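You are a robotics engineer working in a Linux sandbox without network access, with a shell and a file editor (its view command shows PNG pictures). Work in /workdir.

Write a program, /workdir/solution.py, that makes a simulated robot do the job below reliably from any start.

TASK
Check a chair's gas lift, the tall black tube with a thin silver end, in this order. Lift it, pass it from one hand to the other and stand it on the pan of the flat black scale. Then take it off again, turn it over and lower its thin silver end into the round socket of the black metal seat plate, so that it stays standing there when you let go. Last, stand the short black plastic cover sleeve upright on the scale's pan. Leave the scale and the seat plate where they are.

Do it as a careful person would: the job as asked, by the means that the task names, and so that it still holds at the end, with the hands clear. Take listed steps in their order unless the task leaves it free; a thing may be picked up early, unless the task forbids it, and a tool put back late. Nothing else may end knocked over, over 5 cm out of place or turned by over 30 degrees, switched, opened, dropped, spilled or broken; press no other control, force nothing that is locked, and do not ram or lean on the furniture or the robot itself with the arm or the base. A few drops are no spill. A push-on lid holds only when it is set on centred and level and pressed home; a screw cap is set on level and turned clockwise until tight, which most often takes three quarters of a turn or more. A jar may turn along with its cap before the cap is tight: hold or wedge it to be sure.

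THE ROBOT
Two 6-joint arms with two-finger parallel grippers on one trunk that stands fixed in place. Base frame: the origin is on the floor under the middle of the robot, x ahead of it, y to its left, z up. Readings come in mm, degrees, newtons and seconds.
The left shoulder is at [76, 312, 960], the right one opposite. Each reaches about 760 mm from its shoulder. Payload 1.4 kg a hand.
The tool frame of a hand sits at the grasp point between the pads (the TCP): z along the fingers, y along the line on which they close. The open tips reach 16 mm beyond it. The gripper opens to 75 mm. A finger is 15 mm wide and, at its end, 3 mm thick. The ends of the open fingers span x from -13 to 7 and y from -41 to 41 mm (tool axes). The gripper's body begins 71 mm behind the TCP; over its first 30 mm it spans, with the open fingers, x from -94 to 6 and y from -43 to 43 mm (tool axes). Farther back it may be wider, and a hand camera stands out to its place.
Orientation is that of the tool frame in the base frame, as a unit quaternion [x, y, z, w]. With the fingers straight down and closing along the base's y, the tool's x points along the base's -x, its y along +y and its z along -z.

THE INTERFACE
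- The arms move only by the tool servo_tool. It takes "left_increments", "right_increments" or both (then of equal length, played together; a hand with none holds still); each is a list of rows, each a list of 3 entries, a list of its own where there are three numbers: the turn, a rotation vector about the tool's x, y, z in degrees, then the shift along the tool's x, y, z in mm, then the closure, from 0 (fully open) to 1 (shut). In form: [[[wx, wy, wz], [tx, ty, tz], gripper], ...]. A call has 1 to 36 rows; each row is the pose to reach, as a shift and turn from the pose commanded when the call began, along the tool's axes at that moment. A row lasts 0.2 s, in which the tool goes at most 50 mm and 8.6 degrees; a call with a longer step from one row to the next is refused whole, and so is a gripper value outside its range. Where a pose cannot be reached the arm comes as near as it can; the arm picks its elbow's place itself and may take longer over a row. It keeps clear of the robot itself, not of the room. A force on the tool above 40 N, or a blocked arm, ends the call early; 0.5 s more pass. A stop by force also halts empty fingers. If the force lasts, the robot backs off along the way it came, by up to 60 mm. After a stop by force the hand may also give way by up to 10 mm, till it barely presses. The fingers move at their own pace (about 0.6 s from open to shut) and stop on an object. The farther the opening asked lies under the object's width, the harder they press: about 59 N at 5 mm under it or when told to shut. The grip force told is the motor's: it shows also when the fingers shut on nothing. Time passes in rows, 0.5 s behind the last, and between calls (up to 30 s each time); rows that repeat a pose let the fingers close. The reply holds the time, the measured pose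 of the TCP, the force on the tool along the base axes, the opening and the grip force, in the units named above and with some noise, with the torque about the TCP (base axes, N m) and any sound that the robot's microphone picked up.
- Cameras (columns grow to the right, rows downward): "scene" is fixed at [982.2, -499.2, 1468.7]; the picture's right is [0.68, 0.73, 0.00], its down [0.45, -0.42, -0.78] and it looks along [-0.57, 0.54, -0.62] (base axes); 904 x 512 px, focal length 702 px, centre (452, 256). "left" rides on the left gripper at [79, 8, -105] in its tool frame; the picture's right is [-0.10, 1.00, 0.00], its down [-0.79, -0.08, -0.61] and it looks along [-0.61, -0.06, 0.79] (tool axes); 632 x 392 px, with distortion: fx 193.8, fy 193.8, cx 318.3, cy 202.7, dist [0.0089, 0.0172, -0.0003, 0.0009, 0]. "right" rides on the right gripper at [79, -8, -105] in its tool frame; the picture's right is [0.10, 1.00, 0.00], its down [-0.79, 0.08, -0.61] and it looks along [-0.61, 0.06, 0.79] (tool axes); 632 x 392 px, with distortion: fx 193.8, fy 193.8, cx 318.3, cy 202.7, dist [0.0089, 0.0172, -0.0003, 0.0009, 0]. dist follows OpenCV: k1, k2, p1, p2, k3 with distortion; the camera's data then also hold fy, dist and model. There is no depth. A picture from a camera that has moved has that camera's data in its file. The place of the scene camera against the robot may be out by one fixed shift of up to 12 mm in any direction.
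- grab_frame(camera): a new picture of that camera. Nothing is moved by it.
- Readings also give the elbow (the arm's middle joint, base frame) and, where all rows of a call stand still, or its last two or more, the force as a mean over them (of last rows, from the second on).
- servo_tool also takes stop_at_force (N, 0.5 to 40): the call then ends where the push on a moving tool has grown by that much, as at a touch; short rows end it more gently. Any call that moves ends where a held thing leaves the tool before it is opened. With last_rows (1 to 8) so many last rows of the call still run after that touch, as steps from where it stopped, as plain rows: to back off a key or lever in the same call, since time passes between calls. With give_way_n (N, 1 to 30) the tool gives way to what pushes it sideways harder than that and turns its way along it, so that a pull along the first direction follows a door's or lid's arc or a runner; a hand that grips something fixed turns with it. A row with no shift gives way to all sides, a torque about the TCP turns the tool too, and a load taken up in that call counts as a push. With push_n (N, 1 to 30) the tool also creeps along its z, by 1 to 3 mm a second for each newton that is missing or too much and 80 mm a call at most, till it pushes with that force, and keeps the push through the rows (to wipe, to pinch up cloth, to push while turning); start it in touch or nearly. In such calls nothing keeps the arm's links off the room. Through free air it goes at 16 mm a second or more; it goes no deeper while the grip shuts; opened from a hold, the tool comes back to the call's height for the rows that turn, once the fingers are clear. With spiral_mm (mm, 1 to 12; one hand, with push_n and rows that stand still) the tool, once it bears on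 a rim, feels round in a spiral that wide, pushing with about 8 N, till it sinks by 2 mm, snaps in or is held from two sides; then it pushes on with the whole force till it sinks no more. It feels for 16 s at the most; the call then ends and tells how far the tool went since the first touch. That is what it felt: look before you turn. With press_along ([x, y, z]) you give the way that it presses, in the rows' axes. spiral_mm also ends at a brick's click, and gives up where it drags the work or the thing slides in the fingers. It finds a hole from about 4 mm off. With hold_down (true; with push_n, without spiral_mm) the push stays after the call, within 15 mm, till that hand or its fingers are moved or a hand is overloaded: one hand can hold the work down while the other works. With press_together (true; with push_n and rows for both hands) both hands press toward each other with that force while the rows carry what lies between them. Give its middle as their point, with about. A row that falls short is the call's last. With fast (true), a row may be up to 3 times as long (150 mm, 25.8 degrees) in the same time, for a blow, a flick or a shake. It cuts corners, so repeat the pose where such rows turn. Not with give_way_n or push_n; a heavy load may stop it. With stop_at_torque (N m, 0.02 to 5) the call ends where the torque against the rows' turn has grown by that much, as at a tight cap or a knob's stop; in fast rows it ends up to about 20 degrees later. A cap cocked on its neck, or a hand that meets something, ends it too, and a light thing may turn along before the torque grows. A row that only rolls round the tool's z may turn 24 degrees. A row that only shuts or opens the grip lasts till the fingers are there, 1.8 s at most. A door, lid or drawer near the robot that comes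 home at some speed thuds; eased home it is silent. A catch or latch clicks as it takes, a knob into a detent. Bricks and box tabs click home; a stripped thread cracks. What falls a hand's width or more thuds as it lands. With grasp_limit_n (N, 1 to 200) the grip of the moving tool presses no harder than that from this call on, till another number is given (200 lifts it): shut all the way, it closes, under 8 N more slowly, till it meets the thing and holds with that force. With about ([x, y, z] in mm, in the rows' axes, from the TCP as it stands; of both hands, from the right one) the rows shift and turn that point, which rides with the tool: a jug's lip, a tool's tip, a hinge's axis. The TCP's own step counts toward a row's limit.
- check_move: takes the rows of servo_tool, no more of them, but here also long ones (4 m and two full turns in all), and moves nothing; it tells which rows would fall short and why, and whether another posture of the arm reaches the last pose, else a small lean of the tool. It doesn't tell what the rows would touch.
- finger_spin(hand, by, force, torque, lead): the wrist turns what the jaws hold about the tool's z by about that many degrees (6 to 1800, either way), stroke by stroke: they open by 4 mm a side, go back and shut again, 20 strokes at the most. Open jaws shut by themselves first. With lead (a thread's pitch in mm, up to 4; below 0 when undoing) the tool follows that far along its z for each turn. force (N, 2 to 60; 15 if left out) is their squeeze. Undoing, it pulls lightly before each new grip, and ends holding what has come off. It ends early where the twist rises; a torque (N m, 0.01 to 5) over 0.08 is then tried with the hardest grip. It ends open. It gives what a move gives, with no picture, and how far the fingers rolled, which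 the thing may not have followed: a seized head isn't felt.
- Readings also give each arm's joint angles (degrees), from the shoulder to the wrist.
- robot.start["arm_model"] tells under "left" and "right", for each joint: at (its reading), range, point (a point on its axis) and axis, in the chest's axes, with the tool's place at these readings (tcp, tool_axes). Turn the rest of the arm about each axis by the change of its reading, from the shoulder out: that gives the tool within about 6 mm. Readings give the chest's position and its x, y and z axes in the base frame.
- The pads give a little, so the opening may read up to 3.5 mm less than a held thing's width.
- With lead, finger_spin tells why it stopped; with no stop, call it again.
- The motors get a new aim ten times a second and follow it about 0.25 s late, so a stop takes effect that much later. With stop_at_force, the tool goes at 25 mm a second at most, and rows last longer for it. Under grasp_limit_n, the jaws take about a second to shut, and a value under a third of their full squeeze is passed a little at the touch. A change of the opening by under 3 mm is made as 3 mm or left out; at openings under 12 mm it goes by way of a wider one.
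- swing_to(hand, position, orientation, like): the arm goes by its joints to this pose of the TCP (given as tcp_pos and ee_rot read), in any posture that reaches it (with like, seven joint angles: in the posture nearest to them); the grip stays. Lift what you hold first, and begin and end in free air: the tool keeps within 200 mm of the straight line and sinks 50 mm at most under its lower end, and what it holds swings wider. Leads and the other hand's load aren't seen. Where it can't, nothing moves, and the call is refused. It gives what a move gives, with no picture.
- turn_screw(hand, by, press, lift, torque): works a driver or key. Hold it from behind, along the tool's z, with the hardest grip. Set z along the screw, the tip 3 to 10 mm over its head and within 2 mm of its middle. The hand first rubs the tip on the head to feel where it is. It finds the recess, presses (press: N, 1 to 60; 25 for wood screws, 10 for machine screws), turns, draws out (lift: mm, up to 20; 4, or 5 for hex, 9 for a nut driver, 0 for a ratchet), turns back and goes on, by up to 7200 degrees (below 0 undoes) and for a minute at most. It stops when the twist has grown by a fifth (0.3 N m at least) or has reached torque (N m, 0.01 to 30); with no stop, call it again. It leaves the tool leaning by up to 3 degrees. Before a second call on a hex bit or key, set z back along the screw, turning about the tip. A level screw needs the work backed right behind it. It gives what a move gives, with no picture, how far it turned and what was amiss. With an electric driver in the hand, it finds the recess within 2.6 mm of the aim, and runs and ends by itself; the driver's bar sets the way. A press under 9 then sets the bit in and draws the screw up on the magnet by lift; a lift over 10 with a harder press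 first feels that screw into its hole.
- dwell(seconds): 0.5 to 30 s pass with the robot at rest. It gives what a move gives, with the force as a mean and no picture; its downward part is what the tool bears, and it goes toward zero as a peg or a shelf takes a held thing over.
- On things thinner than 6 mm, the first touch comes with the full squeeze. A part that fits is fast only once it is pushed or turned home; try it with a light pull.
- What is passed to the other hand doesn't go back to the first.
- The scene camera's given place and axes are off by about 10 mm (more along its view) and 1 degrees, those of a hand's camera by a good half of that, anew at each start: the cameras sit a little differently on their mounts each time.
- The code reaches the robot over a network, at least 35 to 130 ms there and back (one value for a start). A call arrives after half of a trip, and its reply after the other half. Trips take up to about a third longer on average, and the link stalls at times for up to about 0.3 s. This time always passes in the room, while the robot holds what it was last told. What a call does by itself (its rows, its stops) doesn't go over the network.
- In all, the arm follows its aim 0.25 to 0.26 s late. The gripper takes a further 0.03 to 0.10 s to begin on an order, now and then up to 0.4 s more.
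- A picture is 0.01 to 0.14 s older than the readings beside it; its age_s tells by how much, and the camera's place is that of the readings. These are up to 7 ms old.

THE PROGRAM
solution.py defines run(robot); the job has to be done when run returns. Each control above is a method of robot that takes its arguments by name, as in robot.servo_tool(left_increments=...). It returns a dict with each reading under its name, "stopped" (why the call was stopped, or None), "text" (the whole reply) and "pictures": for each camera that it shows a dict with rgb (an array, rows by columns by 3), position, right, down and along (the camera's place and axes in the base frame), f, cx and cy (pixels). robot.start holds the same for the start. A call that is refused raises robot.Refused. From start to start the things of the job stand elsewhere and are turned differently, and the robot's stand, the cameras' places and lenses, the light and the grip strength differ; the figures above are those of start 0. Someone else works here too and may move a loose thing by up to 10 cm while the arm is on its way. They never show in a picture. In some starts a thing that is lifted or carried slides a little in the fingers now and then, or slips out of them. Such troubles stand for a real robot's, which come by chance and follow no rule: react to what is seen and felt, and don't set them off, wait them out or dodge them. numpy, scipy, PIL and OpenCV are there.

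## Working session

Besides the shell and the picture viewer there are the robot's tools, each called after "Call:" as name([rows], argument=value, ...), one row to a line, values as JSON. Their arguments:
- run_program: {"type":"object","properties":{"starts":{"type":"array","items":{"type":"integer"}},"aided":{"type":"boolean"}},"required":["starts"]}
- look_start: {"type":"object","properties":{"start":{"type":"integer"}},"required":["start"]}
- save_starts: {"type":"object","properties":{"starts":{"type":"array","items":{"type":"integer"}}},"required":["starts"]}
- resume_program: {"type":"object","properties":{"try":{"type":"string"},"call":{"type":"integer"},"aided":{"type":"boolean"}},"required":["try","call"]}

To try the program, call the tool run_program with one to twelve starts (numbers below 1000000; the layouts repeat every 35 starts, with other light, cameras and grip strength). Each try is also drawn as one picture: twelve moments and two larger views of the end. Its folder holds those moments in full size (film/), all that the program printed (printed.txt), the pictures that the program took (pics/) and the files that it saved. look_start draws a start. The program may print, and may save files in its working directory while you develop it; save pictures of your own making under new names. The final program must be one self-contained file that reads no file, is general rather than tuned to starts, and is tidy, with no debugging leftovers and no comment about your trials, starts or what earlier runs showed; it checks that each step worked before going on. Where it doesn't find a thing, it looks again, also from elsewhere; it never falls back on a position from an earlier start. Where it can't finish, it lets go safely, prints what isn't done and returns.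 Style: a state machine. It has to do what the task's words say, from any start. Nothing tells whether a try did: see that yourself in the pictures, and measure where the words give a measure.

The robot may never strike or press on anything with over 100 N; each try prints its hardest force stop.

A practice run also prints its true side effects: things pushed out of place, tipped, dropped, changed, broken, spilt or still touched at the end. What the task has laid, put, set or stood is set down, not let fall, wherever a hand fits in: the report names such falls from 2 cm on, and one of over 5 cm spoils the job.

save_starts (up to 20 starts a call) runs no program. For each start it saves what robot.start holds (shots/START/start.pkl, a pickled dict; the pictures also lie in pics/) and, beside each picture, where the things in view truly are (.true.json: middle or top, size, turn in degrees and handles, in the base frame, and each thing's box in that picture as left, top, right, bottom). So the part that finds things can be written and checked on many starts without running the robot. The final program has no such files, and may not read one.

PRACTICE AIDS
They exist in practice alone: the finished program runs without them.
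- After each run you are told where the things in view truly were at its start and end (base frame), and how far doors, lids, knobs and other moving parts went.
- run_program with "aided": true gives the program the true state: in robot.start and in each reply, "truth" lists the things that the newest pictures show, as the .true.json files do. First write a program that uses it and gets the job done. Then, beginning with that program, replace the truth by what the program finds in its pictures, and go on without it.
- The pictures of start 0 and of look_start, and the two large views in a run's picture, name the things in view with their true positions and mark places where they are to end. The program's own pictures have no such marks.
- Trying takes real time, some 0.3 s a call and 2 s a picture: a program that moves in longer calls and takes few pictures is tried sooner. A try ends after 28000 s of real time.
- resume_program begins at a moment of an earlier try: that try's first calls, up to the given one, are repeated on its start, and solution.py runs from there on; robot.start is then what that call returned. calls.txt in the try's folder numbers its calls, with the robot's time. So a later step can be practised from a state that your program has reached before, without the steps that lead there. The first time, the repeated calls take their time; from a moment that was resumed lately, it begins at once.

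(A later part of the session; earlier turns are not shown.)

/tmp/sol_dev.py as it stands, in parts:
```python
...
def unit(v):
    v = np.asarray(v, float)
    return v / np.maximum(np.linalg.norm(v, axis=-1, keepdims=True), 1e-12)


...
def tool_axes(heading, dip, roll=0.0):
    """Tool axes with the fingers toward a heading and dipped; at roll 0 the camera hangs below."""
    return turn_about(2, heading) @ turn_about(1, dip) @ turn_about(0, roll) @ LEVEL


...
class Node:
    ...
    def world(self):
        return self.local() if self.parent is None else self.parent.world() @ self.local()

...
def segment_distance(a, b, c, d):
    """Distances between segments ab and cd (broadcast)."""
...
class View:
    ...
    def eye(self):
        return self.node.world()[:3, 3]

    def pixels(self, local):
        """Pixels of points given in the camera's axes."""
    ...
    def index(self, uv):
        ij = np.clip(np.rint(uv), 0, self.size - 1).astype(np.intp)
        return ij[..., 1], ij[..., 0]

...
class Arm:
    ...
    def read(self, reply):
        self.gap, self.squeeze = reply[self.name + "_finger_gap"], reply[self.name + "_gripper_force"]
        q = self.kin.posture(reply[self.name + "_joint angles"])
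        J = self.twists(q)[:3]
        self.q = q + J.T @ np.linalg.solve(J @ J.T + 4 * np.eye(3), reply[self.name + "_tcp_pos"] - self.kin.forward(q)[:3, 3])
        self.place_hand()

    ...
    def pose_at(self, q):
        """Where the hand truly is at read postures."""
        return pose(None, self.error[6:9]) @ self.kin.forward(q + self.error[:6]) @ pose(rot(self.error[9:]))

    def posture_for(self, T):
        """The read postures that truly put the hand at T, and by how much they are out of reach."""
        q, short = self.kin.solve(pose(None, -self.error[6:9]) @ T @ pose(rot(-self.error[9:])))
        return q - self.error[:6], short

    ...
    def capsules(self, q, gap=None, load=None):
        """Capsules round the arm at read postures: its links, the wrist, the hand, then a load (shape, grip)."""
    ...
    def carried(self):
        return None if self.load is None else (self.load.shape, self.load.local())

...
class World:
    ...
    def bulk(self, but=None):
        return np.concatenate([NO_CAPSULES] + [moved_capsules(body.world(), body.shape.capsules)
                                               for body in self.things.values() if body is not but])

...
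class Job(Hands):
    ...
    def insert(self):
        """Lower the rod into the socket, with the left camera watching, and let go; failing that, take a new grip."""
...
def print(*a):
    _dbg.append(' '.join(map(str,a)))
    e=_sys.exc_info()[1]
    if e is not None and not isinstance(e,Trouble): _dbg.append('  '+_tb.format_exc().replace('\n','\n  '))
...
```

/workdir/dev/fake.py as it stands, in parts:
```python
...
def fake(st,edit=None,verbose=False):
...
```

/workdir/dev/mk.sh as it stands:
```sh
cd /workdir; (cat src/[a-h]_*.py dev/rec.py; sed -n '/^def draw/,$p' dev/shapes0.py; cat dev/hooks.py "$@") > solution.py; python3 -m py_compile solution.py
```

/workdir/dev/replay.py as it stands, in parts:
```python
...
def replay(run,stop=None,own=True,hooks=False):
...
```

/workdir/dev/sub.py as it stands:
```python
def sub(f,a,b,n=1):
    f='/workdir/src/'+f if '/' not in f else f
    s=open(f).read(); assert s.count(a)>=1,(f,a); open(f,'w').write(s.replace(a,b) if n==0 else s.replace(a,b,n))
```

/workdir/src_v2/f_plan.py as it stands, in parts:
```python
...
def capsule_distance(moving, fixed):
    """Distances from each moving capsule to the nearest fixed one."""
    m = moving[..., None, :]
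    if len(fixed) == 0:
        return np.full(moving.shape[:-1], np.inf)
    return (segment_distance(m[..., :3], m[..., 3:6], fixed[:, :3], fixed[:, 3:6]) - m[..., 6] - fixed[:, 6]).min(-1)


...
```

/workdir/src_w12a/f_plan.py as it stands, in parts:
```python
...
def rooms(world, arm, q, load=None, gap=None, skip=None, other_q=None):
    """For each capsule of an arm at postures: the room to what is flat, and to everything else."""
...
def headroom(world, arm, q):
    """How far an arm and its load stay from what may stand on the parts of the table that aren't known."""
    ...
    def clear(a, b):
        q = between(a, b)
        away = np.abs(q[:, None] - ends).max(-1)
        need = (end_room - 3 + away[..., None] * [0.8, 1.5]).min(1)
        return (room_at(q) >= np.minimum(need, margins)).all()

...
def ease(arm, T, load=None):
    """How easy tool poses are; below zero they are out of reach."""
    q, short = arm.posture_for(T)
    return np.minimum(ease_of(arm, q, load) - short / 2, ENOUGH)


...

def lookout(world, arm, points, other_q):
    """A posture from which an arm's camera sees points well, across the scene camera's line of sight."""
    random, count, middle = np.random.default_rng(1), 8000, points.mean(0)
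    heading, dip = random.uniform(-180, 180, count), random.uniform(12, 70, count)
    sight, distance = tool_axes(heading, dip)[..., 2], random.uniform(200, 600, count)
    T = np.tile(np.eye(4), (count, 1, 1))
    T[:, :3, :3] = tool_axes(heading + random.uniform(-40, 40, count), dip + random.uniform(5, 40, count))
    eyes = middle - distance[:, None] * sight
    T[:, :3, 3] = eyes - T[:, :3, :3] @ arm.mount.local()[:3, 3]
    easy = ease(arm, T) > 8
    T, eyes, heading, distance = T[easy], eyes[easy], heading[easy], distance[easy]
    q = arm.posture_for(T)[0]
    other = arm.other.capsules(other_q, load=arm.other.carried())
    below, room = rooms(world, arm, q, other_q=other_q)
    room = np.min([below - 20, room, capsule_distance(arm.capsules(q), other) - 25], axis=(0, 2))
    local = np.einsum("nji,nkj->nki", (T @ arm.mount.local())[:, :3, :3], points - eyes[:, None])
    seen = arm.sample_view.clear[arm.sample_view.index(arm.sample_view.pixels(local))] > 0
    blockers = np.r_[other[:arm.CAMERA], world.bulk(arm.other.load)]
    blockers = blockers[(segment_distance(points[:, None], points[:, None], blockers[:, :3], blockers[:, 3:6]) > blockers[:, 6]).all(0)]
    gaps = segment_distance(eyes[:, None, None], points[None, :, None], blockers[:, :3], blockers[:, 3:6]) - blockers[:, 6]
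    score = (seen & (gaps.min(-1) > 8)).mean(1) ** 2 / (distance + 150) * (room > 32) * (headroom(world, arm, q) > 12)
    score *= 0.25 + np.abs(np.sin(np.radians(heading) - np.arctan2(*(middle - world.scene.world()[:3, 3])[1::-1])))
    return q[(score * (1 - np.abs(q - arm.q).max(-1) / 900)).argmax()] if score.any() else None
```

```bash
cd /workdir && sed -n '1,23p' runs/042_start222/dbg.txt | cut -c1-170; python3 - <<'EOF'
import cv2,numpy as np
a=cv2.imread('/workdir/runs/042_start222/v156.jpg')
l=a[:392,904:1536]; s=a[:,:904]
cv2.imwrite('/tmp/m.png',np.hstack([s,cv2.resize(l[:256,160:480],None,fx=2,fy=2,interpolation=cv2.INTER_CUBIC)]))
EOF
cat dev/base.py | head -30; cat dev/t32.py
```

```text
STATE survey 0 t 0.0
  find seat plate 0.78 [551.1 -237.7 715.0][0.0 0.0 1.0]
  find scale 0.79 [547.1 52.8 715.0][0.0 0.0 1.0]
  find gas lift 0.6 [582.0 310.8 715.0][0.0 0.0 1.0]
  find cover sleeve 0.62 [738.9 50.3 715.0][0.0 0.0 1.0]
  L2 s se:92 sc:97 0.3s
  mount left 0.96 [-0.6 0.3 0.6 0.2 0.1 -0.1]
  mount right 0.89 [-0.7 5.6 -1.3 0.3 0.1 -0.2]
  L5 slr se:92/96/98 sc:96/96/97 0.9s
STATE search 5 t 0.0
  L8 slr se:92/96/98 sc:96/96/96 0.9s
  find gas lift 0.79 [572.6 305.7 715.0][0.0 0.0 1.0]
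  find gas lift 0.38 [259.2 190.6 715.0][0.0 0.0 1.0]
  find gas lift 0.72 [572.1 303.4 715.0][0.0 0.0 1.0]
  find cover sleeve 0.75 [727.3 49.0 715.0][0.0 0.0 1.0]
  find cover sleeve 0.52 [727.1 49.1 715.0][0.0 0.0 1.0]
  find cover sleeve 0.34 [931.6 -765.1 715.0][0.0 0.0 1.0]
  L11 slr se:92/96/98 sc:96/96/97 ga:96/-/92 co:97/99/- | [573.5 305.2 860.0] t0.0 err [0.5 6.2 0.0] 0 1.8s
STATE chart 11 t 0.0
  12 go r 1 [12, 8, -10, 85, 0, 0] [0.4 -0.8 0.0][-0.2 -0.2 -0.2]
  L14 sr se:96/98 sc:96/97 ga:96/94 co:97/- | [573.5 305.1 860.0] t0.0 err [0.5 6.1 0.0] 0 0.8s
  15 go r 1 [-24, 12, -12, 85, 0, 0] [0.1 1.4 -0.2][0.4 0.3 0.3]
  L17 sr se:96/97 sc:96/97 ga:96/- co:97/97 | [573.4 305.1 860.0] t0.0 err [0.4 6.1 0.0] 0 0.7s
from ld import *
import json,time
for f in ['src/a_geom.py','src/b_shapes.py','src/c_vision.py']: exec(open('/workdir/'+f).read())
_s=open('/workdir/dev/shapes0.py').read(); exec(_s[_s.index('NAMES='):])
SH=dict(lift=Lift(),cover=Cover(),scale=Scale(),plate=Plate())
def start(st): return pickle.load(open(f'/workdir/shots/{st}/start.pkl','rb'))
def armcaps(d):
    caps=[]
    for h in('left','right'):
        k=Kinematics(d['arm_model'][h],np.array(d['chest position'])); a,b,c,w,_,T=k.chain(k.posture(d[h+'_joint angles']))
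        caps+=[[*a-[0,0,80],*a,50],[*a,*b,45],[*b,*c,50],[*c,*w,60],[*w,*T[:3,3],70]]
    return np.array(caps+[[0,0,900,0,0,1500,35]])
"""replay with the current dev build; print the log from the first trouble on, and keep the job"""
import sys; from replay import *
run,stop=sys.argv[1],int(sys.argv[2])
J,G,loc=replay(run,stop,own=False,hooks=True)
L=G['_dbg']; k=next((i for i,l in enumerate(L) if l.startswith('Trouble')),len(L)-10)
print('\n'.join(l[:170] for l in L[max(k,len(L)-int(sys.argv[3])):]))
```

View /tmp/m.png

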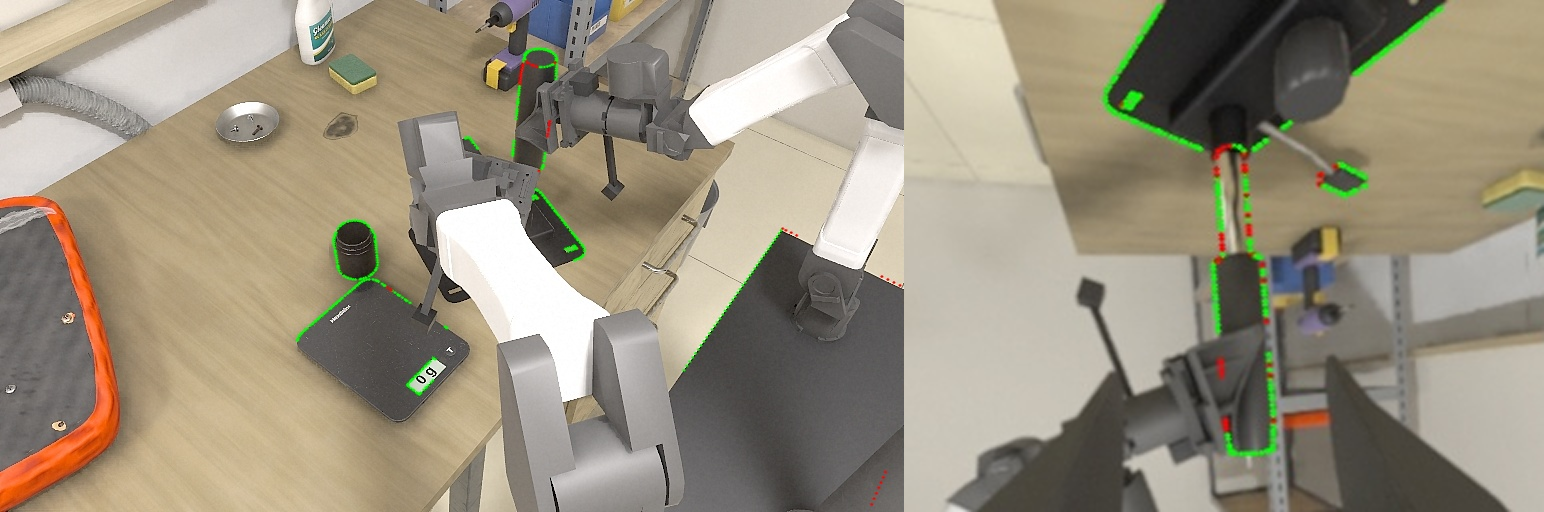

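```bash
cd /workdir && cat > /tmp/e4.py <<'EOF'
import sys; sys.path.insert(0,'/workdir/dev')
from sub import sub
s=open('/workdir/src/f_plan.py').read()
i=s.index('def lookout(')
s=s[:i]+'''def in_sight(eyes, points, blockers):
    """Which points are seen from each eye with a margin past capsules, which may differ from eye to eye."""
    blockers = blockers[..., None, :, :]
    gaps = segment_distance(eyes[..., None, None, :], points[:, None], blockers[..., :3], blockers[..., 3:6])
    return (gaps > blockers[..., 6] + 8).all(-1)


def lookout(world, arm, points, other_q):
    """A posture from which an arm's camera sees points well, across the scene camera's line of sight and clear of it."""
    random, count, middle, scene = np.random.default_rng(1), 8000, points.mean(0), world.scene.world()[:3, 3]
    heading, dip = random.uniform(-180, 180, count), random.uniform(12, 70, count)
    sight, distance = tool_axes(heading, dip)[..., 2], random.uniform(200, 600, count)
    T = np.tile(np.eye(4), (count, 1, 1))
    T[:, :3, :3] = tool_axes(heading + random.uniform(-40, 40, count), dip + random.uniform(5, 40, count))
    eyes = middle - distance[:, None] * sight
    T[:, :3, 3] = eyes - T[:, :3, :3] @ arm.mount.local()[:3, 3]
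    easy = ease(arm, T) > 8
    T, eyes, heading, distance = T[easy], eyes[easy], heading[easy], distance[easy]
    q = arm.posture_for(T)[0]
    own, other = arm.capsules(q), arm.other.capsules(other_q, load=arm.other.carried())
    below, room = rooms(world, arm, q, other_q=other_q)
    room = np.min([below - 20, room, capsule_distance(own, other) - 25], axis=(0, 2))
    local = np.einsum("nji,nkj->nki", (T @ arm.mount.local())[:, :3, :3], points - eyes[:, None])
    framed = arm.sample_view.clear[arm.sample_view.index(arm.sample_view.pixels(local))] > 0
    blockers = np.r_[other[:arm.CAMERA], world.bulk(arm.other.load)]
    blockers = blockers[capsule_distance(blockers, np.c_[points, points, 0 * points[:, 0]]) > 0]
    score = (framed & in_sight(eyes, points, blockers)).mean(1) ** 2 / (distance + 150)
    score *= (room > 32) * (headroom(world, arm, q) > 12) * (0.1 + in_sight(scene, points, own).mean(1) ** 2)
    score *= 0.25 + np.abs(np.sin(np.radians(heading) - np.arctan2(*(middle - scene)[1::-1])))
    return q[(score * (1 - np.abs(q - arm.q).max(-1) / 900)).argmax()] if score.any() else None
'''
open('/workdir/src/f_plan.py','w').write(s)
EOF
python3 /tmp/e4.py; cat dev/fake.py
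```

```text
"""A kinematic stand-in for the robot, to exercise planning and the state machine without pictures."""
from base import *
import sys,io
for f in sorted(glob.glob('/workdir/src/[d-h]_*.py')): exec(open(f).read())
def play(commands,**o):
    for a,c in commands.items():
        a.aim=c[-1]; q=a.aim.copy()
        for _ in range(3): q=a.aim-(a.command(q)-q)
        a.q=q; a.place_hand()
        if a.load is not None:
            W=a.W; T=a.load.world(); sh=a.load.shape
            if T[2,2]<-.7: low=W.tip()[2]-31
            else: P,pt=levelled(sh,T); low=pt[2]-(0 if upright(T) else sh.RADIUS)-TABLE-18*(W.beside(Scale,pt[None])[0]<0)
            if low<0: a.q=a.posture_for(raised(a.hand.world(),-low))[0]; a.place_hand()
        a.gap=75 if not a.closure else a.want; a.squeeze=30
class FakeRobot:
    class Refused(Exception): pass
    def __init__(s,st): s.start=start(st)
def fake(st,edit=None,verbose=False):
    J=Job(FakeRobot(st)); W=J.world; T=truth(st)
    if edit: edit(T)
    for k in T: W.rest(SH[k],T[k],.5)
    log=[]
    for a in J.arms: a.W=W; a.learn=lambda *x:None; a.law[:,1:3]=1e-3; a.sample_view=W.view(a.name,J.robot.start['pictures'][a.name])
    W.views={c:W.view(c,J.robot.start['pictures'][c]) for c in ('scene','right','left')}
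    W.look=lambda *c:[]; W.swap_ends=lambda:False; W.confirms=lambda *a:True; W.shown=lambda *a:1
    def chart():
        c=W.cells; ok=(c[:,0]>270)&(c[:,0]<900)&(c[:,1]>-750)&(c[:,1]<350)&(W.beside(Scale,c)>10)&(W.beside(Plate,c)>15)&~((c[:,0]>720)&(c[:,1]<-550))
        W.bare=ok.reshape(W.bare.shape); W.bare_room=room_in(W.bare); W.known_room=room_in(W.bare|((W.off_flats(c)<30)|(capsule_distance(np.c_[c,c,0*c[:,0]],W.bulk())<35)).reshape(W.bare.shape)); return J.decide
    J.chart=chart; W.map_table=lambda v:None; J.survey=J.decide
    co=J.close_on
    def close_on(arm,body,grip,spin):
        arm.want=2*(14 if inverse(grip)[2,3]>191 else body.shape.RADIUS); co(arm,body,grip,spin)
        G=inverse(grip); log.append(f'{arm.name[0]}:{G[2,3]:.0f}/{-np.degrees(np.arcsin(G[2,2])):.0f}/{G[0,3]:.0f} e{ease_of(arm,arm.q):.0f}')
    J.close_on=close_on
    fc=J.fetch_cover
    def fetch_cover():
        p=J.cover.world()[:2,3].copy(); a=J.holder; o=fc(); d=J.cover.world()[:2,3]-p
        if d.any(): log.append(f"FETCH {d.round()} lean {angle_between(J.lift.world()[:3,2],UP):.0f}")
        return o
    J.fetch_cover=fetch_cover
    lg=J.let_go
    def let_go(arm,T,mm): log.append(f'@{T[0,3]:.0f},{T[1,3]:.0f} e{ease_of(arm,arm.q):.0f}'+(f' c{np.linalg.norm(apply(inverse(W.things[Scale].world()),T[:3,3])[:2]-[0,18]):.0f}' if abs(T[2,3]-733)<1 else '')); return lg(arm,T,mm)
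    J.let_go=let_go
    state=J.decide; t0=time.time(); n=0
    while state is not None and n<40:
        n+=1
        if verbose and state.__name__!='decide': log.append(state.__name__)
        try: state=state()
        except Trouble as e: log.append(f'TROUBLE {state.__name__} {e}'); break
    return J,' | '.join(log)+f' {time.time()-t0:.0f}s'
if __name__=='__main__':
    for st in map(int,sys.argv[1:]): print(st,fake(st)[1],flush=True)
```

```bash
cd /workdir/dev && cat > t47.py <<'EOF'
import fake; from fake import *
new=fake.lookout; s=open('/workdir/src_w12a/f_plan.py').read(); exec(s[s.index('def lookout('):].replace('def lookout','def old'),fake.__dict__); old=fake.old
out=[]
def both(W,arm,pts,oq):
    o=[]
    for f in (old,new):
        q=f(W,arm,pts,oq)
        if q is None: o.append('none'); continue
        e=(arm.pose_at(q)@arm.mount.local())[:3,3]; m=pts.mean(0); sc=W.scene.world()[:3,3]
        a=np.degrees(np.arccos(abs(unit((m-e)[:2])@unit((m-sc)[:2]))))
        o.append(f'd{np.linalg.norm(m-e):.0f} a{a:.0f} v{in_sight(sc,pts,arm.capsules(q)).sum()}')
    if len(pts)==6: out.append(' -> '.join(o) if o[0]!=o[1] else o[0])
    return q
fake.lookout=both
for st in range(int(sys.argv[1]),35,2):
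    out.clear(); J,l=fake.fake(st); print(st,J.world.scene.world()[:3,3].round(),out,'TROUBLE' in l and l,flush=True)
EOF
(timeout 570 python3 t47.py 0 > /tmp/a0.txt 2>&1 & timeout 570 python3 t47.py 1 > /tmp/a1.txt 2>&1; wait; sort -n /tmp/a0.txt /tmp/a1.txt)
```

```text
        ^^^^^^^^^^^^
        ^^^^^^^^^^^^
    new=fake.lookout; s=open('/workdir/src_w12a/f_plan.py').read(); exec(s[s.index('def lookout('):].replace('def lookout','def old'),fake.__dict__); old=fake.old
    new=fake.lookout; s=open('/workdir/src_w12a/f_plan.py').read(); exec(s[s.index('def lookout('):].replace('def lookout','def old'),fake.__dict__); old=fake.old
  File "/workdir/dev/t47.py", line 2, in <module>
  File "/workdir/dev/t47.py", line 2, in <module>
AttributeError: 'function' object has no attribute 'lookout'
AttributeError: 'function' object has no attribute 'lookout'
Traceback (most recent call last):
Traceback (most recent call last):
```

```bash
cd /workdir/dev && sed -i 's/^import fake; from fake import \*/from fake import *; import fake/' t47.py && (timeout 570 python3 t47.py 0 > /tmp/a0.txt 2>&1 & timeout 570 python3 t47.py 1 > /tmp/a1.txt 2>&1; wait; sort -n /tmp/a0.txt /tmp/a1.txt)
```

```text
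0 [ 982. -499. 1469.] ['d318 a69 v6'] False
1 [1009.  445. 1508.] ['d437 a70 v6'] False
2 [ 735.  625. 1520.] ['d398 a59 v6'] False
3 [1114. -104. 1348.] ['d258 a79 v6'] False
4 [ 496. -685. 1419.] ['d380 a44 v6'] False
5 [ 783. -342. 1554.] ['d365 a78 v6'] False
6 [ 718. -515. 1590.] ['d342 a57 v6'] False
7 [ 815. -550. 1542.] ['d420 a55 v6'] False
8 [1080.  375. 1460.] ['d370 a62 v6'] False
9 [  352. -1300.  1803.] ['d406 a26 v6'] False
10 [ 838.  547. 1570.] ['d413 a57 v6'] False
11 [ 908. -436. 1491.] ['d342 a77 v6'] False
12 [ 453. -632. 1464.] ['d398 a56 v6'] False
13 [ 876. -223. 1595.] ['d365 a84 v6'] False
14 [1085. -124. 1502.] ['d372 a81 v6'] False
15 [1253.  -45. 1526.] ['d437 a74 v6'] False
16 [1085.   84. 1558.] ['d370 a87 v6'] False
17 [ 967.  877. 1765.] ['d415 a45 v6'] False
18 [ 730. -649. 1374.] ['d365 a47 v6'] False
19 [ 711.  652. 1548.] ['d437 a47 v6'] False
20 [1000. -405. 1357.] ['d322 a58 v6'] False
21 [ 592.  611. 1557.] ['d439 a41 v6'] False
22 [ 993. -493. 1368.] ['d372 a59 v6'] False
23 [1052.  539. 1447.] ['d376 a65 v6'] False
24 [ 561. -685. 1432.] ['d413 a22 v6'] False
25 [ 974.  281. 1617.] ['d406 a69 v6'] False
26 [1095. -277. 1500.] ['d342 a80 v6'] False
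27 [ 612. -877. 1621.] ['d365 a19 v6'] False
28 [1112.   12. 1387.] ['d365 a61 v6'] False
29 [ 992. -388. 1335.] ['d342 a83 v6'] False
30 [1178. -124. 1390.] ['d372 a87 v6'] False
31 [ 369. -666. 1394.] ['d370 a44 v6'] False
32 [ 664. -649. 1386.] ['d365 a45 v6'] False
33 [ 892. -236. 1597.] ['d342 a80 v6'] False
34 [ 926. -486. 1355.] ['d372 a53 v6'] False
```

```bash
cd /workdir && sh dev/mk.sh && cd dev && cat > t48.py <<'EOF'
from replay import *
J,G,loc=replay('042_start222',139,own=False,hooks=True)
W=J.world; l=next(x for x in loc if 'points' in x and 'goal' in x); pts=l['points']; arm=J.left
oq=J.right.posture_for(l['goal'](62))[0]; sc=W.scene.world()[:3,3]; print(sc)
s=open('/workdir/src_w12a/f_plan.py').read(); exec(s[s.index('def lookout('):].replace('def lookout','def old'),G)
for f in (G['old'],G['lookout']):
    q=f(W,arm,pts,oq); e=(arm.pose_at(q)@arm.mount.local())[:3,3]; m=pts.mean(0)
    print(q.round(),e.round(),np.linalg.norm(m-e),np.degrees(np.arccos(abs(unit((m-e)[:2])@unit((m-sc)[:2])))),G['in_sight'](sc,pts,arm.capsules(q)),G['in_sight'](sc,pts,J.right.capsules(oq)))
EOF
timeout 500 python3 t48.py
```

```text
replay: AttributeError("'NoneType' object has no attribute 'world'")Traceback (most recent call last):
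  File "/workdir/dev/t48.py", line 3, in <module>
    W=J.world; l=next(x for x in loc if 'points' in x and 'goal' in x); pts=l['points']; arm=J.left
                 ~~~~^^^^^^^^^^^^^^^^^^^^^^^^^^^^^^^^^^^^^^^^^^^^^^^^^
StopIteration
```

```bash
cd /workdir/dev && sed -i "s/own=False,hooks=True/own=False,hooks=False/" t48.py && timeout 500 python3 t48.py
```

```text
replay: End('end at 139')
[  97.58  445.95 1623.12]
[-33.  21.  -3.  27. -30.  30.] [ 400.   99. 1001.] 414.78296542217106 12.00285007181286 [ True  True  True False False False] [ True  True False  True  True  True]
[-26.  19.  -6.  56. -35.  56.] [ 396.  186. 1018.] 500.7171618192928 14.836053417180269 [ True  True  True  True  True  True] [ True  True False  True  True  True]
```

```bash
cd /workdir && ls && wc -l src/*.py && cat src/[a-h]_*.py > solution.py && python3 -m py_compile solution.py && awk 'length>130' solution.py | wc -l && cp solution.py dev/final_043.py && diff <(cat dev/final_037.py) solution.py | wc -l
```

```text
__pycache__
dev
pics
runs
shots
solution.py
src
src_old
src_v2
src_w10
src_w11
src_w12a
src_w6
src_w7
src_w8
src_w9
start0
   179 src/a_geom.py
   221 src/b_shapes.py
   341 src/c_vision.py
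   269 src/d_arm.py
   425 src/e_world.py
   205 src/f_plan.py
   238 src/g_hands.py
   521 src/h_job.py
  2399 total
2
299
```

```bash
cd /workdir && diff dev/final_037.py solution.py
```

```text
308a309,318
> class Foot(Shape):
>     """The lift's flat end catches the light when it is turned up."""
> 
>     RIM, either_way = rounded_box(43.62, 43.62, 21.8), True
> 
>     def outline(self, eye):
>         points, normals = self.RIM
>         return only((points, np.cross(UP, normals), -normals), np.full(len(points), eye[2] < -20))
> 
> 
622a633,637
> def merit(sightings):
>     """How much speaks for a pose: outline on edges counts for it, outline plainly off them against it."""
>     return support(sightings) @ [1, -0.5, 0.3]
> 
> 
671a687,698
> def search_twice(sightings, nodes):
>     """Search far and near, and keep the better outcome: a far search may be lured off by a strong false edge."""
>     start, outcomes = np.concatenate([k.z for k in nodes]), []
>     for rounds in (WIDE_SEARCH, WIDE_SEARCH[2:]):
>         search(sightings, nodes, rounds, 5000)
>         refine(sightings, nodes, (3, 2))
>         z = np.concatenate([k.z for k in nodes])
>         outcomes.append((merit(sightings) - z @ z / 2, z - start))
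>         advance(nodes, start - z)
>     advance(nodes, max(outcomes, key=lambda outcome: outcome[0])[1])
> 
> 
698a726,727
>             if len(outline[0]) == 0:
>                 continue
720a750,753
> class NoPlace(Trouble):
>     """A load can't be put where it should go with the grip that it has."""
> 
> 
958c991
<         """Bear the whole load where the hand is; the command is given outright, as a stop leaves it unknown."""
---
>         """Bear the whole load where the hand is."""
961c994,997
<         aim = self.kin.within_limits(self.command(self.q))
---
>         self.insist(self.kin.within_limits(self.command(self.q)))
> 
>     def insist(self, aim):
>         """Give a command outright: rows only add to the last one, and a stop leaves that unknown."""
983a1020
> PROPPED = ((6.0, 120), (14.0, 30))      # slopes of a lift that leans on a flat thing, and how near to one it then is
993c1030
< def lying(shape, headings, slope=0.0):
---
> def lying(shape, headings):
995c1032,1039
<     return spun(pose(None, shape.RADIUS * UP), headings) @ pose(rot([0, 90 + slope, 0])) @ pose(None, -shape.BALANCE * UP)
---
>     return spun(pose(None, shape.RADIUS * UP), headings) @ pose(rot([0, 90, 0])) @ pose(None, -shape.BALANCE * UP)
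> 
> 
> def perched(shape, places, slope):
>     """Poses of a lying thing, tipped by some degrees so that it rests on the rim of one end."""
>     middle, a = pose(None, shape.BALANCE * UP), np.radians(abs(slope))
>     tipped = places @ middle @ pose(rot([0, slope, 0])) @ inverse(middle)
>     return raised(tipped, shape.BALANCE * np.sin(a) - shape.RADIUS * (1 - np.cos(a)))
1040,1046c1084,1085
< def rods_of(sightings):
<     return [Sighting(s.view, Node(np.eye(4), parent=s.body, shape=Rod()), s.others) for s in sightings]
< 
< 
< def merit(sightings):
<     """How much speaks for a pose: outline on edges counts for it, outline plainly off them against it."""
<     return support(sightings) @ [1, -0.5, 0.3]
---
> def parts_of(sightings, shape):
>     return [Sighting(s.view, Node(np.eye(4), parent=s.body, shape=shape), s.others) for s in sightings]
1079c1118
<         """Note that a thing isn't where it was taken to be, and may have fallen."""
---
>         """Note that a thing has left the hand, or doesn't rest where it was taken to; it may have fallen."""
1081c1120,1121
<         self.ruled_out.setdefault(body.shape, []).append(apply(body.world(), body.shape.BALANCE * UP))
---
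>         spots = [apply(body.world(), body.shape.BALANCE * UP)] if body.parent is None else []
>         self.ruled_out[body.shape] = self.ruled_out.get(body.shape, []) + spots
1189,1191c1229,1232
<         """The sightings of a thing; of a lift that doesn't stand on its foot, those of the rod too."""
<         sightings = self.sightings_of(body, views)
<         return sightings + rods_of(sightings) if isinstance(body.shape, Lift) and body.world()[2, 2] < 0.9 else sightings
---
>         """The sightings of a thing; of a lift that doesn't stand on its foot, those of its ends too."""
>         sightings, up = self.sightings_of(body, views), body.world()[2, 2]
>         ends = [Rod()] * int(up < 0.9) + [Foot()] * int(up < -0.7) if isinstance(body.shape, Lift) else []
>         return sightings + [part for end in ends for part in parts_of(sightings, end)]
1207c1248,1250
<                 search(own + anchors, [arm.hand] + loose + [body for body in bodies if body is arm.load], WIDE_SEARCH, 5000)
---
>                 search_twice(own + anchors, [arm.hand] + loose + [body for body in bodies if body is arm.load])
>         for body in loose:
>             search([s for s in self.sightings if s.body is body], [body])
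1223a1267,1272
>     def denials(self, body, views):
>         """The pictures that should show a resting thing, unless any of them does."""
>         shares = {view: share for view in views if (share := self.shown(body, view)) is not None}
>         astray = body.parent is None and max(shares.values(), default=1) < (0.35 if body.shape.slab is None else 0.65)
>         return list(shares) if astray else []
> 
1229,1232c1278,1279
<             shares = {view: share for view in views if (share := self.shown(body, view)) is not None}
<             astray = shares and max(shares.values()) < (0.35 if shape.slab is None else 0.65)
<             if astray and body.parent is None and T[2, 2] > -0.9 and not unsure(body):
<                 places = [self.find(shape, view, apply(T, shape.BALANCE * UP), not upright(T))[1] for view in shares]
---
>             if T[2, 2] > -0.9 and not unsure(body) and (denials := self.denials(body, views)):
>                 places = [self.find(shape, view, apply(T, shape.BALANCE * UP), not upright(T))[1] for view in denials]
1274c1321,1322
<         own, other = (merit(tube + rods_of(tube)) for tube in map(self.sightings_of, (body, Node(T, None, body.parent, body.shape))))
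---
>         tubes = [self.sightings_of(node) for node in (body, Node(T, None, body.parent, body.shape))]
>         own, other = (merit(tube + parts_of(tube, Rod())) for tube in tubes)
1296c1344,1345
<                 marks += np.where(self.elbow_room(points) > 0, 0.15, -0.12 * (self.off_flats(points) > 20)).mean()
---
>                 known = self.elbow_room(points, clutter_only=True) > 0
>                 marks += np.mean(np.where(known, 0.15, -0.12) * (self.off_flats(points) > 12))
1320,1322c1369,1371
<         if fallen and isinstance(shape, Lift):
<             rests = np.concatenate([lying(shape, headings, slope) for slope in (-6.5, 6.5)])
<             found += scan(view, shape, rests, area, lambda spots: np.where(self.off_flats(spots) < 120, TABLE + 11, np.nan), 6)
---
>         for slope, within in PROPPED * (fallen and isinstance(shape, Lift)):
>             tipped = np.concatenate([perched(shape, rests, slope), perched(shape, rests, -slope)])
>             found += scan(view, shape, tipped, area, lambda spots: np.where(self.off_flats(spots) < within, TABLE, np.nan), 5)
1350c1399,1401
<         bodies = [Node(T, self.play_of(shape, T, 6), shape=shape) for fit, T in guesses if fit > best - 0.1]
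---
>         places = [T for fit, T in guesses if fit > best - 0.1]
>         places += [other_way_round(shape, T) for T in places if not upright(T)]
>         bodies = [Node(T, self.play_of(shape, T, mm), shape=shape) for T in places for mm in ([6] if upright(T) else [8, 18])]
1352,1353c1403,1406
<             refine(self.with_ends(body), [body], (6, 4, 2))
<         self.rest(shape, max(bodies, key=lambda body: merit(self.with_ends(body))).mean, 10)
---
>             search(self.sightings_of(body), [body], WIDE_SEARCH, 6000)
>             refine(self.with_ends(body), [body], (4, 3, 2))
>         T = max(bodies, key=lambda body: merit(self.with_ends(body))).world()
>         self.rest(shape, T, 10 if upright(T) else 4)
1557a1611,1617
> def in_sight(eyes, points, blockers):
>     """Which points are seen from each eye with a margin past capsules, which may differ from eye to eye."""
>     blockers = blockers[..., None, :, :]
>     gaps = segment_distance(eyes[..., None, None, :], points[:, None], blockers[..., :3], blockers[..., 3:6])
>     return (gaps > blockers[..., 6] + 8).all(-1)
> 
> 
1559,1560c1619,1620
<     """A posture from which an arm's camera sees points well, across the scene camera's line of sight."""
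<     random, count, middle = np.random.default_rng(1), 8000, points.mean(0)
---
>     """A posture from which an arm's camera sees points well, across the scene camera's line of sight and clear of it."""
>     random, count, middle, scene = np.random.default_rng(1), 8000, points.mean(0), world.scene.world()[:3, 3]
1570c1630
<     other = arm.other.capsules(other_q, load=arm.other.carried())
---
>     own, other = arm.capsules(q), arm.other.capsules(other_q, load=arm.other.carried())
1572c1632
<     room = np.min([below - 20, room, capsule_distance(arm.capsules(q), other) - 25], axis=(0, 2))
---
>     room = np.min([below - 20, room, capsule_distance(own, other) - 25], axis=(0, 2))
1574c1634
<     seen = arm.sample_view.clear[arm.sample_view.index(arm.sample_view.pixels(local))] > 0
---
>     framed = arm.sample_view.clear[arm.sample_view.index(arm.sample_view.pixels(local))] > 0
1576,1579c1636,1639
<     blockers = blockers[(segment_distance(points[:, None], points[:, None], blockers[:, :3], blockers[:, 3:6]) > blockers[:, 6]).all(0)]
<     gaps = segment_distance(eyes[:, None, None], points[None, :, None], blockers[:, :3], blockers[:, 3:6]) - blockers[:, 6]
<     score = (seen & (gaps.min(-1) > 8)).mean(1) ** 2 / (distance + 150) * (room > 32) * (headroom(world, arm, q) > 12)
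<     score *= 0.25 + np.abs(np.sin(np.radians(heading) - np.arctan2(*(middle - world.scene.world()[:3, 3])[1::-1])))
---
>     blockers = blockers[capsule_distance(blockers, np.c_[points, points, 0 * points[:, 0]]) > 0]
>     score = (framed & in_sight(eyes, points, blockers)).mean(1) ** 2 / (distance + 150)
>     score *= (room > 32) * (headroom(world, arm, q) > 12) * (0.1 + in_sight(scene, points, own).mean(1) ** 2)
>     score *= 0.25 + np.abs(np.sin(np.radians(heading) - np.arctan2(*(middle - scene)[1::-1])))
1598,1600c1658,1670
<     """The fingers come wide open, except to the rod of a lying lift, where the table is in their way."""
<     thin = body.shape.radius_at(height_of(grip)) == Lift.ROD
<     return 44.0 if thin and not upright(body.world()) else OPEN
---
>     """The fingers come wide open, except for a shallow grip on a lying thing, where the table is in their way."""
>     if upright(body.world()) or inverse(grip)[0, 3] > -9.5:
>         return OPEN
>     return min(2 * body.shape.radius_at(height_of(grip)) + 15, OPEN)
> 
> 
> def laying_slope(arm):
>     """By how much a load has to be tipped when it is laid down, for the hand's bulk to stay off the table."""
>     shape, grip = arm.carried()
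>     bulk = moved_capsules(inverse(grip), arm.hand_capsules()[4:])
>     ends = bulk[:, 3:6] - shape.BALANCE * UP
>     rises = np.degrees(np.arctan2(-ends[:, :2] @ unit(grip[2, :2]) - bulk[:, 6], np.abs(ends[:, 2])))
>     return -np.sign(ends[rises.argmin(), 2]) * max(5 - rises.min(), 0)
1631a1702,1703
>         if (np.array(gap_between(arm.hand.world(), arm.pose_at(q))) > (12, 3)).any():
>             arm.insist(arm.aim)
1738c1810
<             if body.parent is None and not arm.holds():
---
>             if body.parent is None and not arm.holds() and not self.world.confirms(body, arm.name, 0.7):
1762c1834
<             raise Trouble(f"the {arm.name} arm has no place for the {arm.load.shape.name}")
---
>             raise NoPlace(f"the {arm.name} arm has no place for the {arm.load.shape.name}")
1778c1850
<         height = levelled(body.shape, place)[1][2]
---
>         level, (_, _, height) = levelled(body.shape, place)
1783c1855
<         if gap_between(T, body.world())[1] > 3:
---
>         if gap_between(level, place)[1] < 1 and gap_between(T, body.world())[1] > 3:
1785c1857
<         return self.let_go(arm, raised(T, height - point[2]), 5)
---
>         return self.let_go(arm, raised(T, (height if upright(T) else TABLE + body.shape.RADIUS) - point[2]), 5)
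1820a1893,1894
> FALLEN_LIFT = [(grip_of(Lift.BALANCE, dip, depth, flipped), abs(dip) / 15 - depth / 2)
>                for dip in (0, 25, -25, 45, -45, 60) for depth in (-2, -10) for flipped in (False, True)]
1823c1897
< SURE_HOLD = -20.0
---
> SURE_HOLD = -16.0
1907c1981
<         """Look for what is missing with all cameras, from here and then from elsewhere."""
---
>         """Look for what is missing, or has been knocked away, with all cameras from here and then from elsewhere."""
1908a1983,1984
>         if Cover in world.things and world.denials(self.cover, world.views.values()):
>             world.forget(self.cover)
1948a2025
>         kinds = [ROD_UP, ROD_DOWN] + [FALLEN_LIFT] * (not stands)
1951c2028
<             ways += [(right, ROD_UP), (right, ROD_DOWN), (left, ROD_UP), (left, ROD_DOWN)]
---
>             ways += [(arm, grips) for arm in (right, left) for grips in kinds]
1953c2030
<             ways = [(left, BY_THE_ROD)] * stands + [(left, ROD_UP), (right, ROD_UP), (left, ROD_DOWN), (right, ROD_DOWN)]
---
>             ways = [(left, BY_THE_ROD)] * stands + [(arm, grips) for grips in kinds for arm in (left, right)]
1969c2046,2047
<             world.forget(lift)
---
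>             if not world.confirms(lift, share=0.75):
>                 world.forget(lift)
2044c2122,2125
<         lift = self.put(self.right, self.place_for(self.right, *self.pan_places(self.lift.shape, SPINS)))
---
>         try:
>             lift = self.put(self.right, self.place_for(self.right, *self.pan_places(self.lift.shape, SPINS)))
>         except NoPlace:
>             return self.lay_down
2062,2064c2143,2145
<         places, cost, fingers = places[bulk_room > 30], cost[bulk_room > 30], arm.load.local()[2, :3]
<         spin = -np.degrees(np.arctan2(fingers[1], fingers[0]))
<         laid = np.max([ease(arm, spun(places, spin + lean) @ inverse(arm.load.local()), arm.carried()) for lean in LEANS[:3]], axis=0)
---
>         places, cost, held = places[bulk_room > 30], cost[bulk_room > 30], arm.load.local()
>         tipped = spun(perched(shape, places, laying_slope(arm)), -np.degrees(np.arctan2(held[2, 1], held[2, 0])))
>         laid = np.max([ease(arm, spun(tipped, lean) @ inverse(held), arm.carried()) for lean in LEANS[:3]], axis=0)
2068c2149
<         return self.place_for(arm, np.concatenate([spun(places[keep], spin + lean) for lean in LEANS]),
---
>         return self.place_for(arm, np.concatenate([spun(tipped[keep], lean) for lean in LEANS]),
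2073c2154,2157
<         self.put(self.holder, self.free_place(self.holder, True, self.left, BY_THE_ROD[0][0]))
---
>         try:
>             self.put(self.holder, self.free_place(self.holder, True, self.left, BY_THE_ROD[0][0]))
>         except NoPlace:
>             return self.lay_down
2236,2237c2320,2321
<             place = self.place_for(self.holder, *self.pan_places(self.cover.shape, SPINS))
<         except Trouble:
---
>             self.put(self.holder, self.place_for(self.holder, *self.pan_places(self.cover.shape, SPINS)))
>         except NoPlace:
2239d2322
<         self.put(self.holder, place)
2247,2252c2330,2332
<             try:
<                 place = self.free_place(arm, False, taker, grip)
<             except Trouble:
<                 continue
<             self.put(arm, place)
<             return self.decide
---
>             with suppress(NoPlace):
>                 self.put(arm, self.free_place(arm, False, taker, grip))
>                 return self.decide
```

```bash
cd /workdir && awk 'length>130 {print FILENAME": "FNR": "$0}' src/*.py; python3 - <<'E'
import ast,re,collections
src=open('solution.py').read()
t=ast.parse(src)
names=collections.Counter(re.findall(r'[A-Za-z_][A-Za-z_0-9]*',src))
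defs=[]
for n in ast.walk(t):
    if isinstance(n,(ast.FunctionDef,ast.ClassDef)): defs.append(n.name)
    if isinstance(n,(ast.Import,ast.ImportFrom)):
        for a in n.names: defs.append((a.asname or a.name).split('.')[0])
    if isinstance(n,ast.Attribute) and isinstance(n.ctx,ast.Store): defs.append(n.attr)
for n in t.body:
    if isinstance(n,ast.Assign):
        for x in n.targets:
            for y in ast.walk(x):
                if isinstance(y,ast.Name): defs.append(y.id)
print('once only:',[d for d in set(defs) if names[d]<2])
# unused locals
for f in ast.walk(t):
    if isinstance(f,ast.FunctionDef):
        st={y.id for y in ast.walk(f) if isinstance(y,ast.Name) and isinstance(y.ctx,ast.Store)}
        ld={y.id for y in ast.walk(f) if isinstance(y,ast.Name) and isinstance(y.ctx,ast.Load)}
        args={a.arg for a in f.args.args}
        u=(st|args)-ld-{'_','self'}
        if u: print(f.name,f.lineno,u)
# undefined names
import builtins
glob={n.name for n in t.body if isinstance(n,(ast.FunctionDef,ast.ClassDef))}|set(dir(builtins))
for n in t.body:
    if isinstance(n,ast.Assign):
        for x in n.targets:
            for y in ast.walk(x):
                if isinstance(y,ast.Name): glob.add(y.id)
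    if isinstance(n,(ast.Import,ast.ImportFrom)):
        for a in n.names: glob.add((a.asname or a.name).split('.')[0])
for top in t.body:
    st={y.id for y in ast.walk(top) if isinstance(y,ast.Name) and isinstance(y.ctx,ast.Store)}|{y.arg for y in ast.walk(top) if isinstance(y,ast.arg)}|{y.name for y in ast.walk(top) if isinstance(y,(ast.FunctionDef,ast.ExceptHandler)) and y.name}
    ld={y.id for y in ast.walk(top) if isinstance(y,ast.Name) and isinstance(y.ctx,ast.Load)}
    u=ld-st-glob
    if u: print('undefined',getattr(top,'name',top.lineno),u)
E
grep -n "print(\|open(\|truth\|start 0\|trial\|debug" solution.py
```

```text
src/h_job.py: 227:             options += [(easy + take_over(place, q).max(), q) for easy, q in zip(given, giver.posture_for(T)[0]) if easy > -np.inf]
src/h_job.py: 393:             score = np.max([self.rate_hold(arm, places, self.cover.shape, grip_of(51, 26, -4), cost) for arm in self.arms], axis=0)
once only: ['angle_between']
radius_at 276 {'height'}
outline 394 {'eye'}
1934:                print(f"Trouble in {state.__name__}: {trouble}")
1937:                return print("The gas lift is weighed and stands in the socket; the cover sleeve stands on the scale.")
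2395:        print("Not done:", "; ".join(step for step, done in steps.items() if not done) or "the last check")
```

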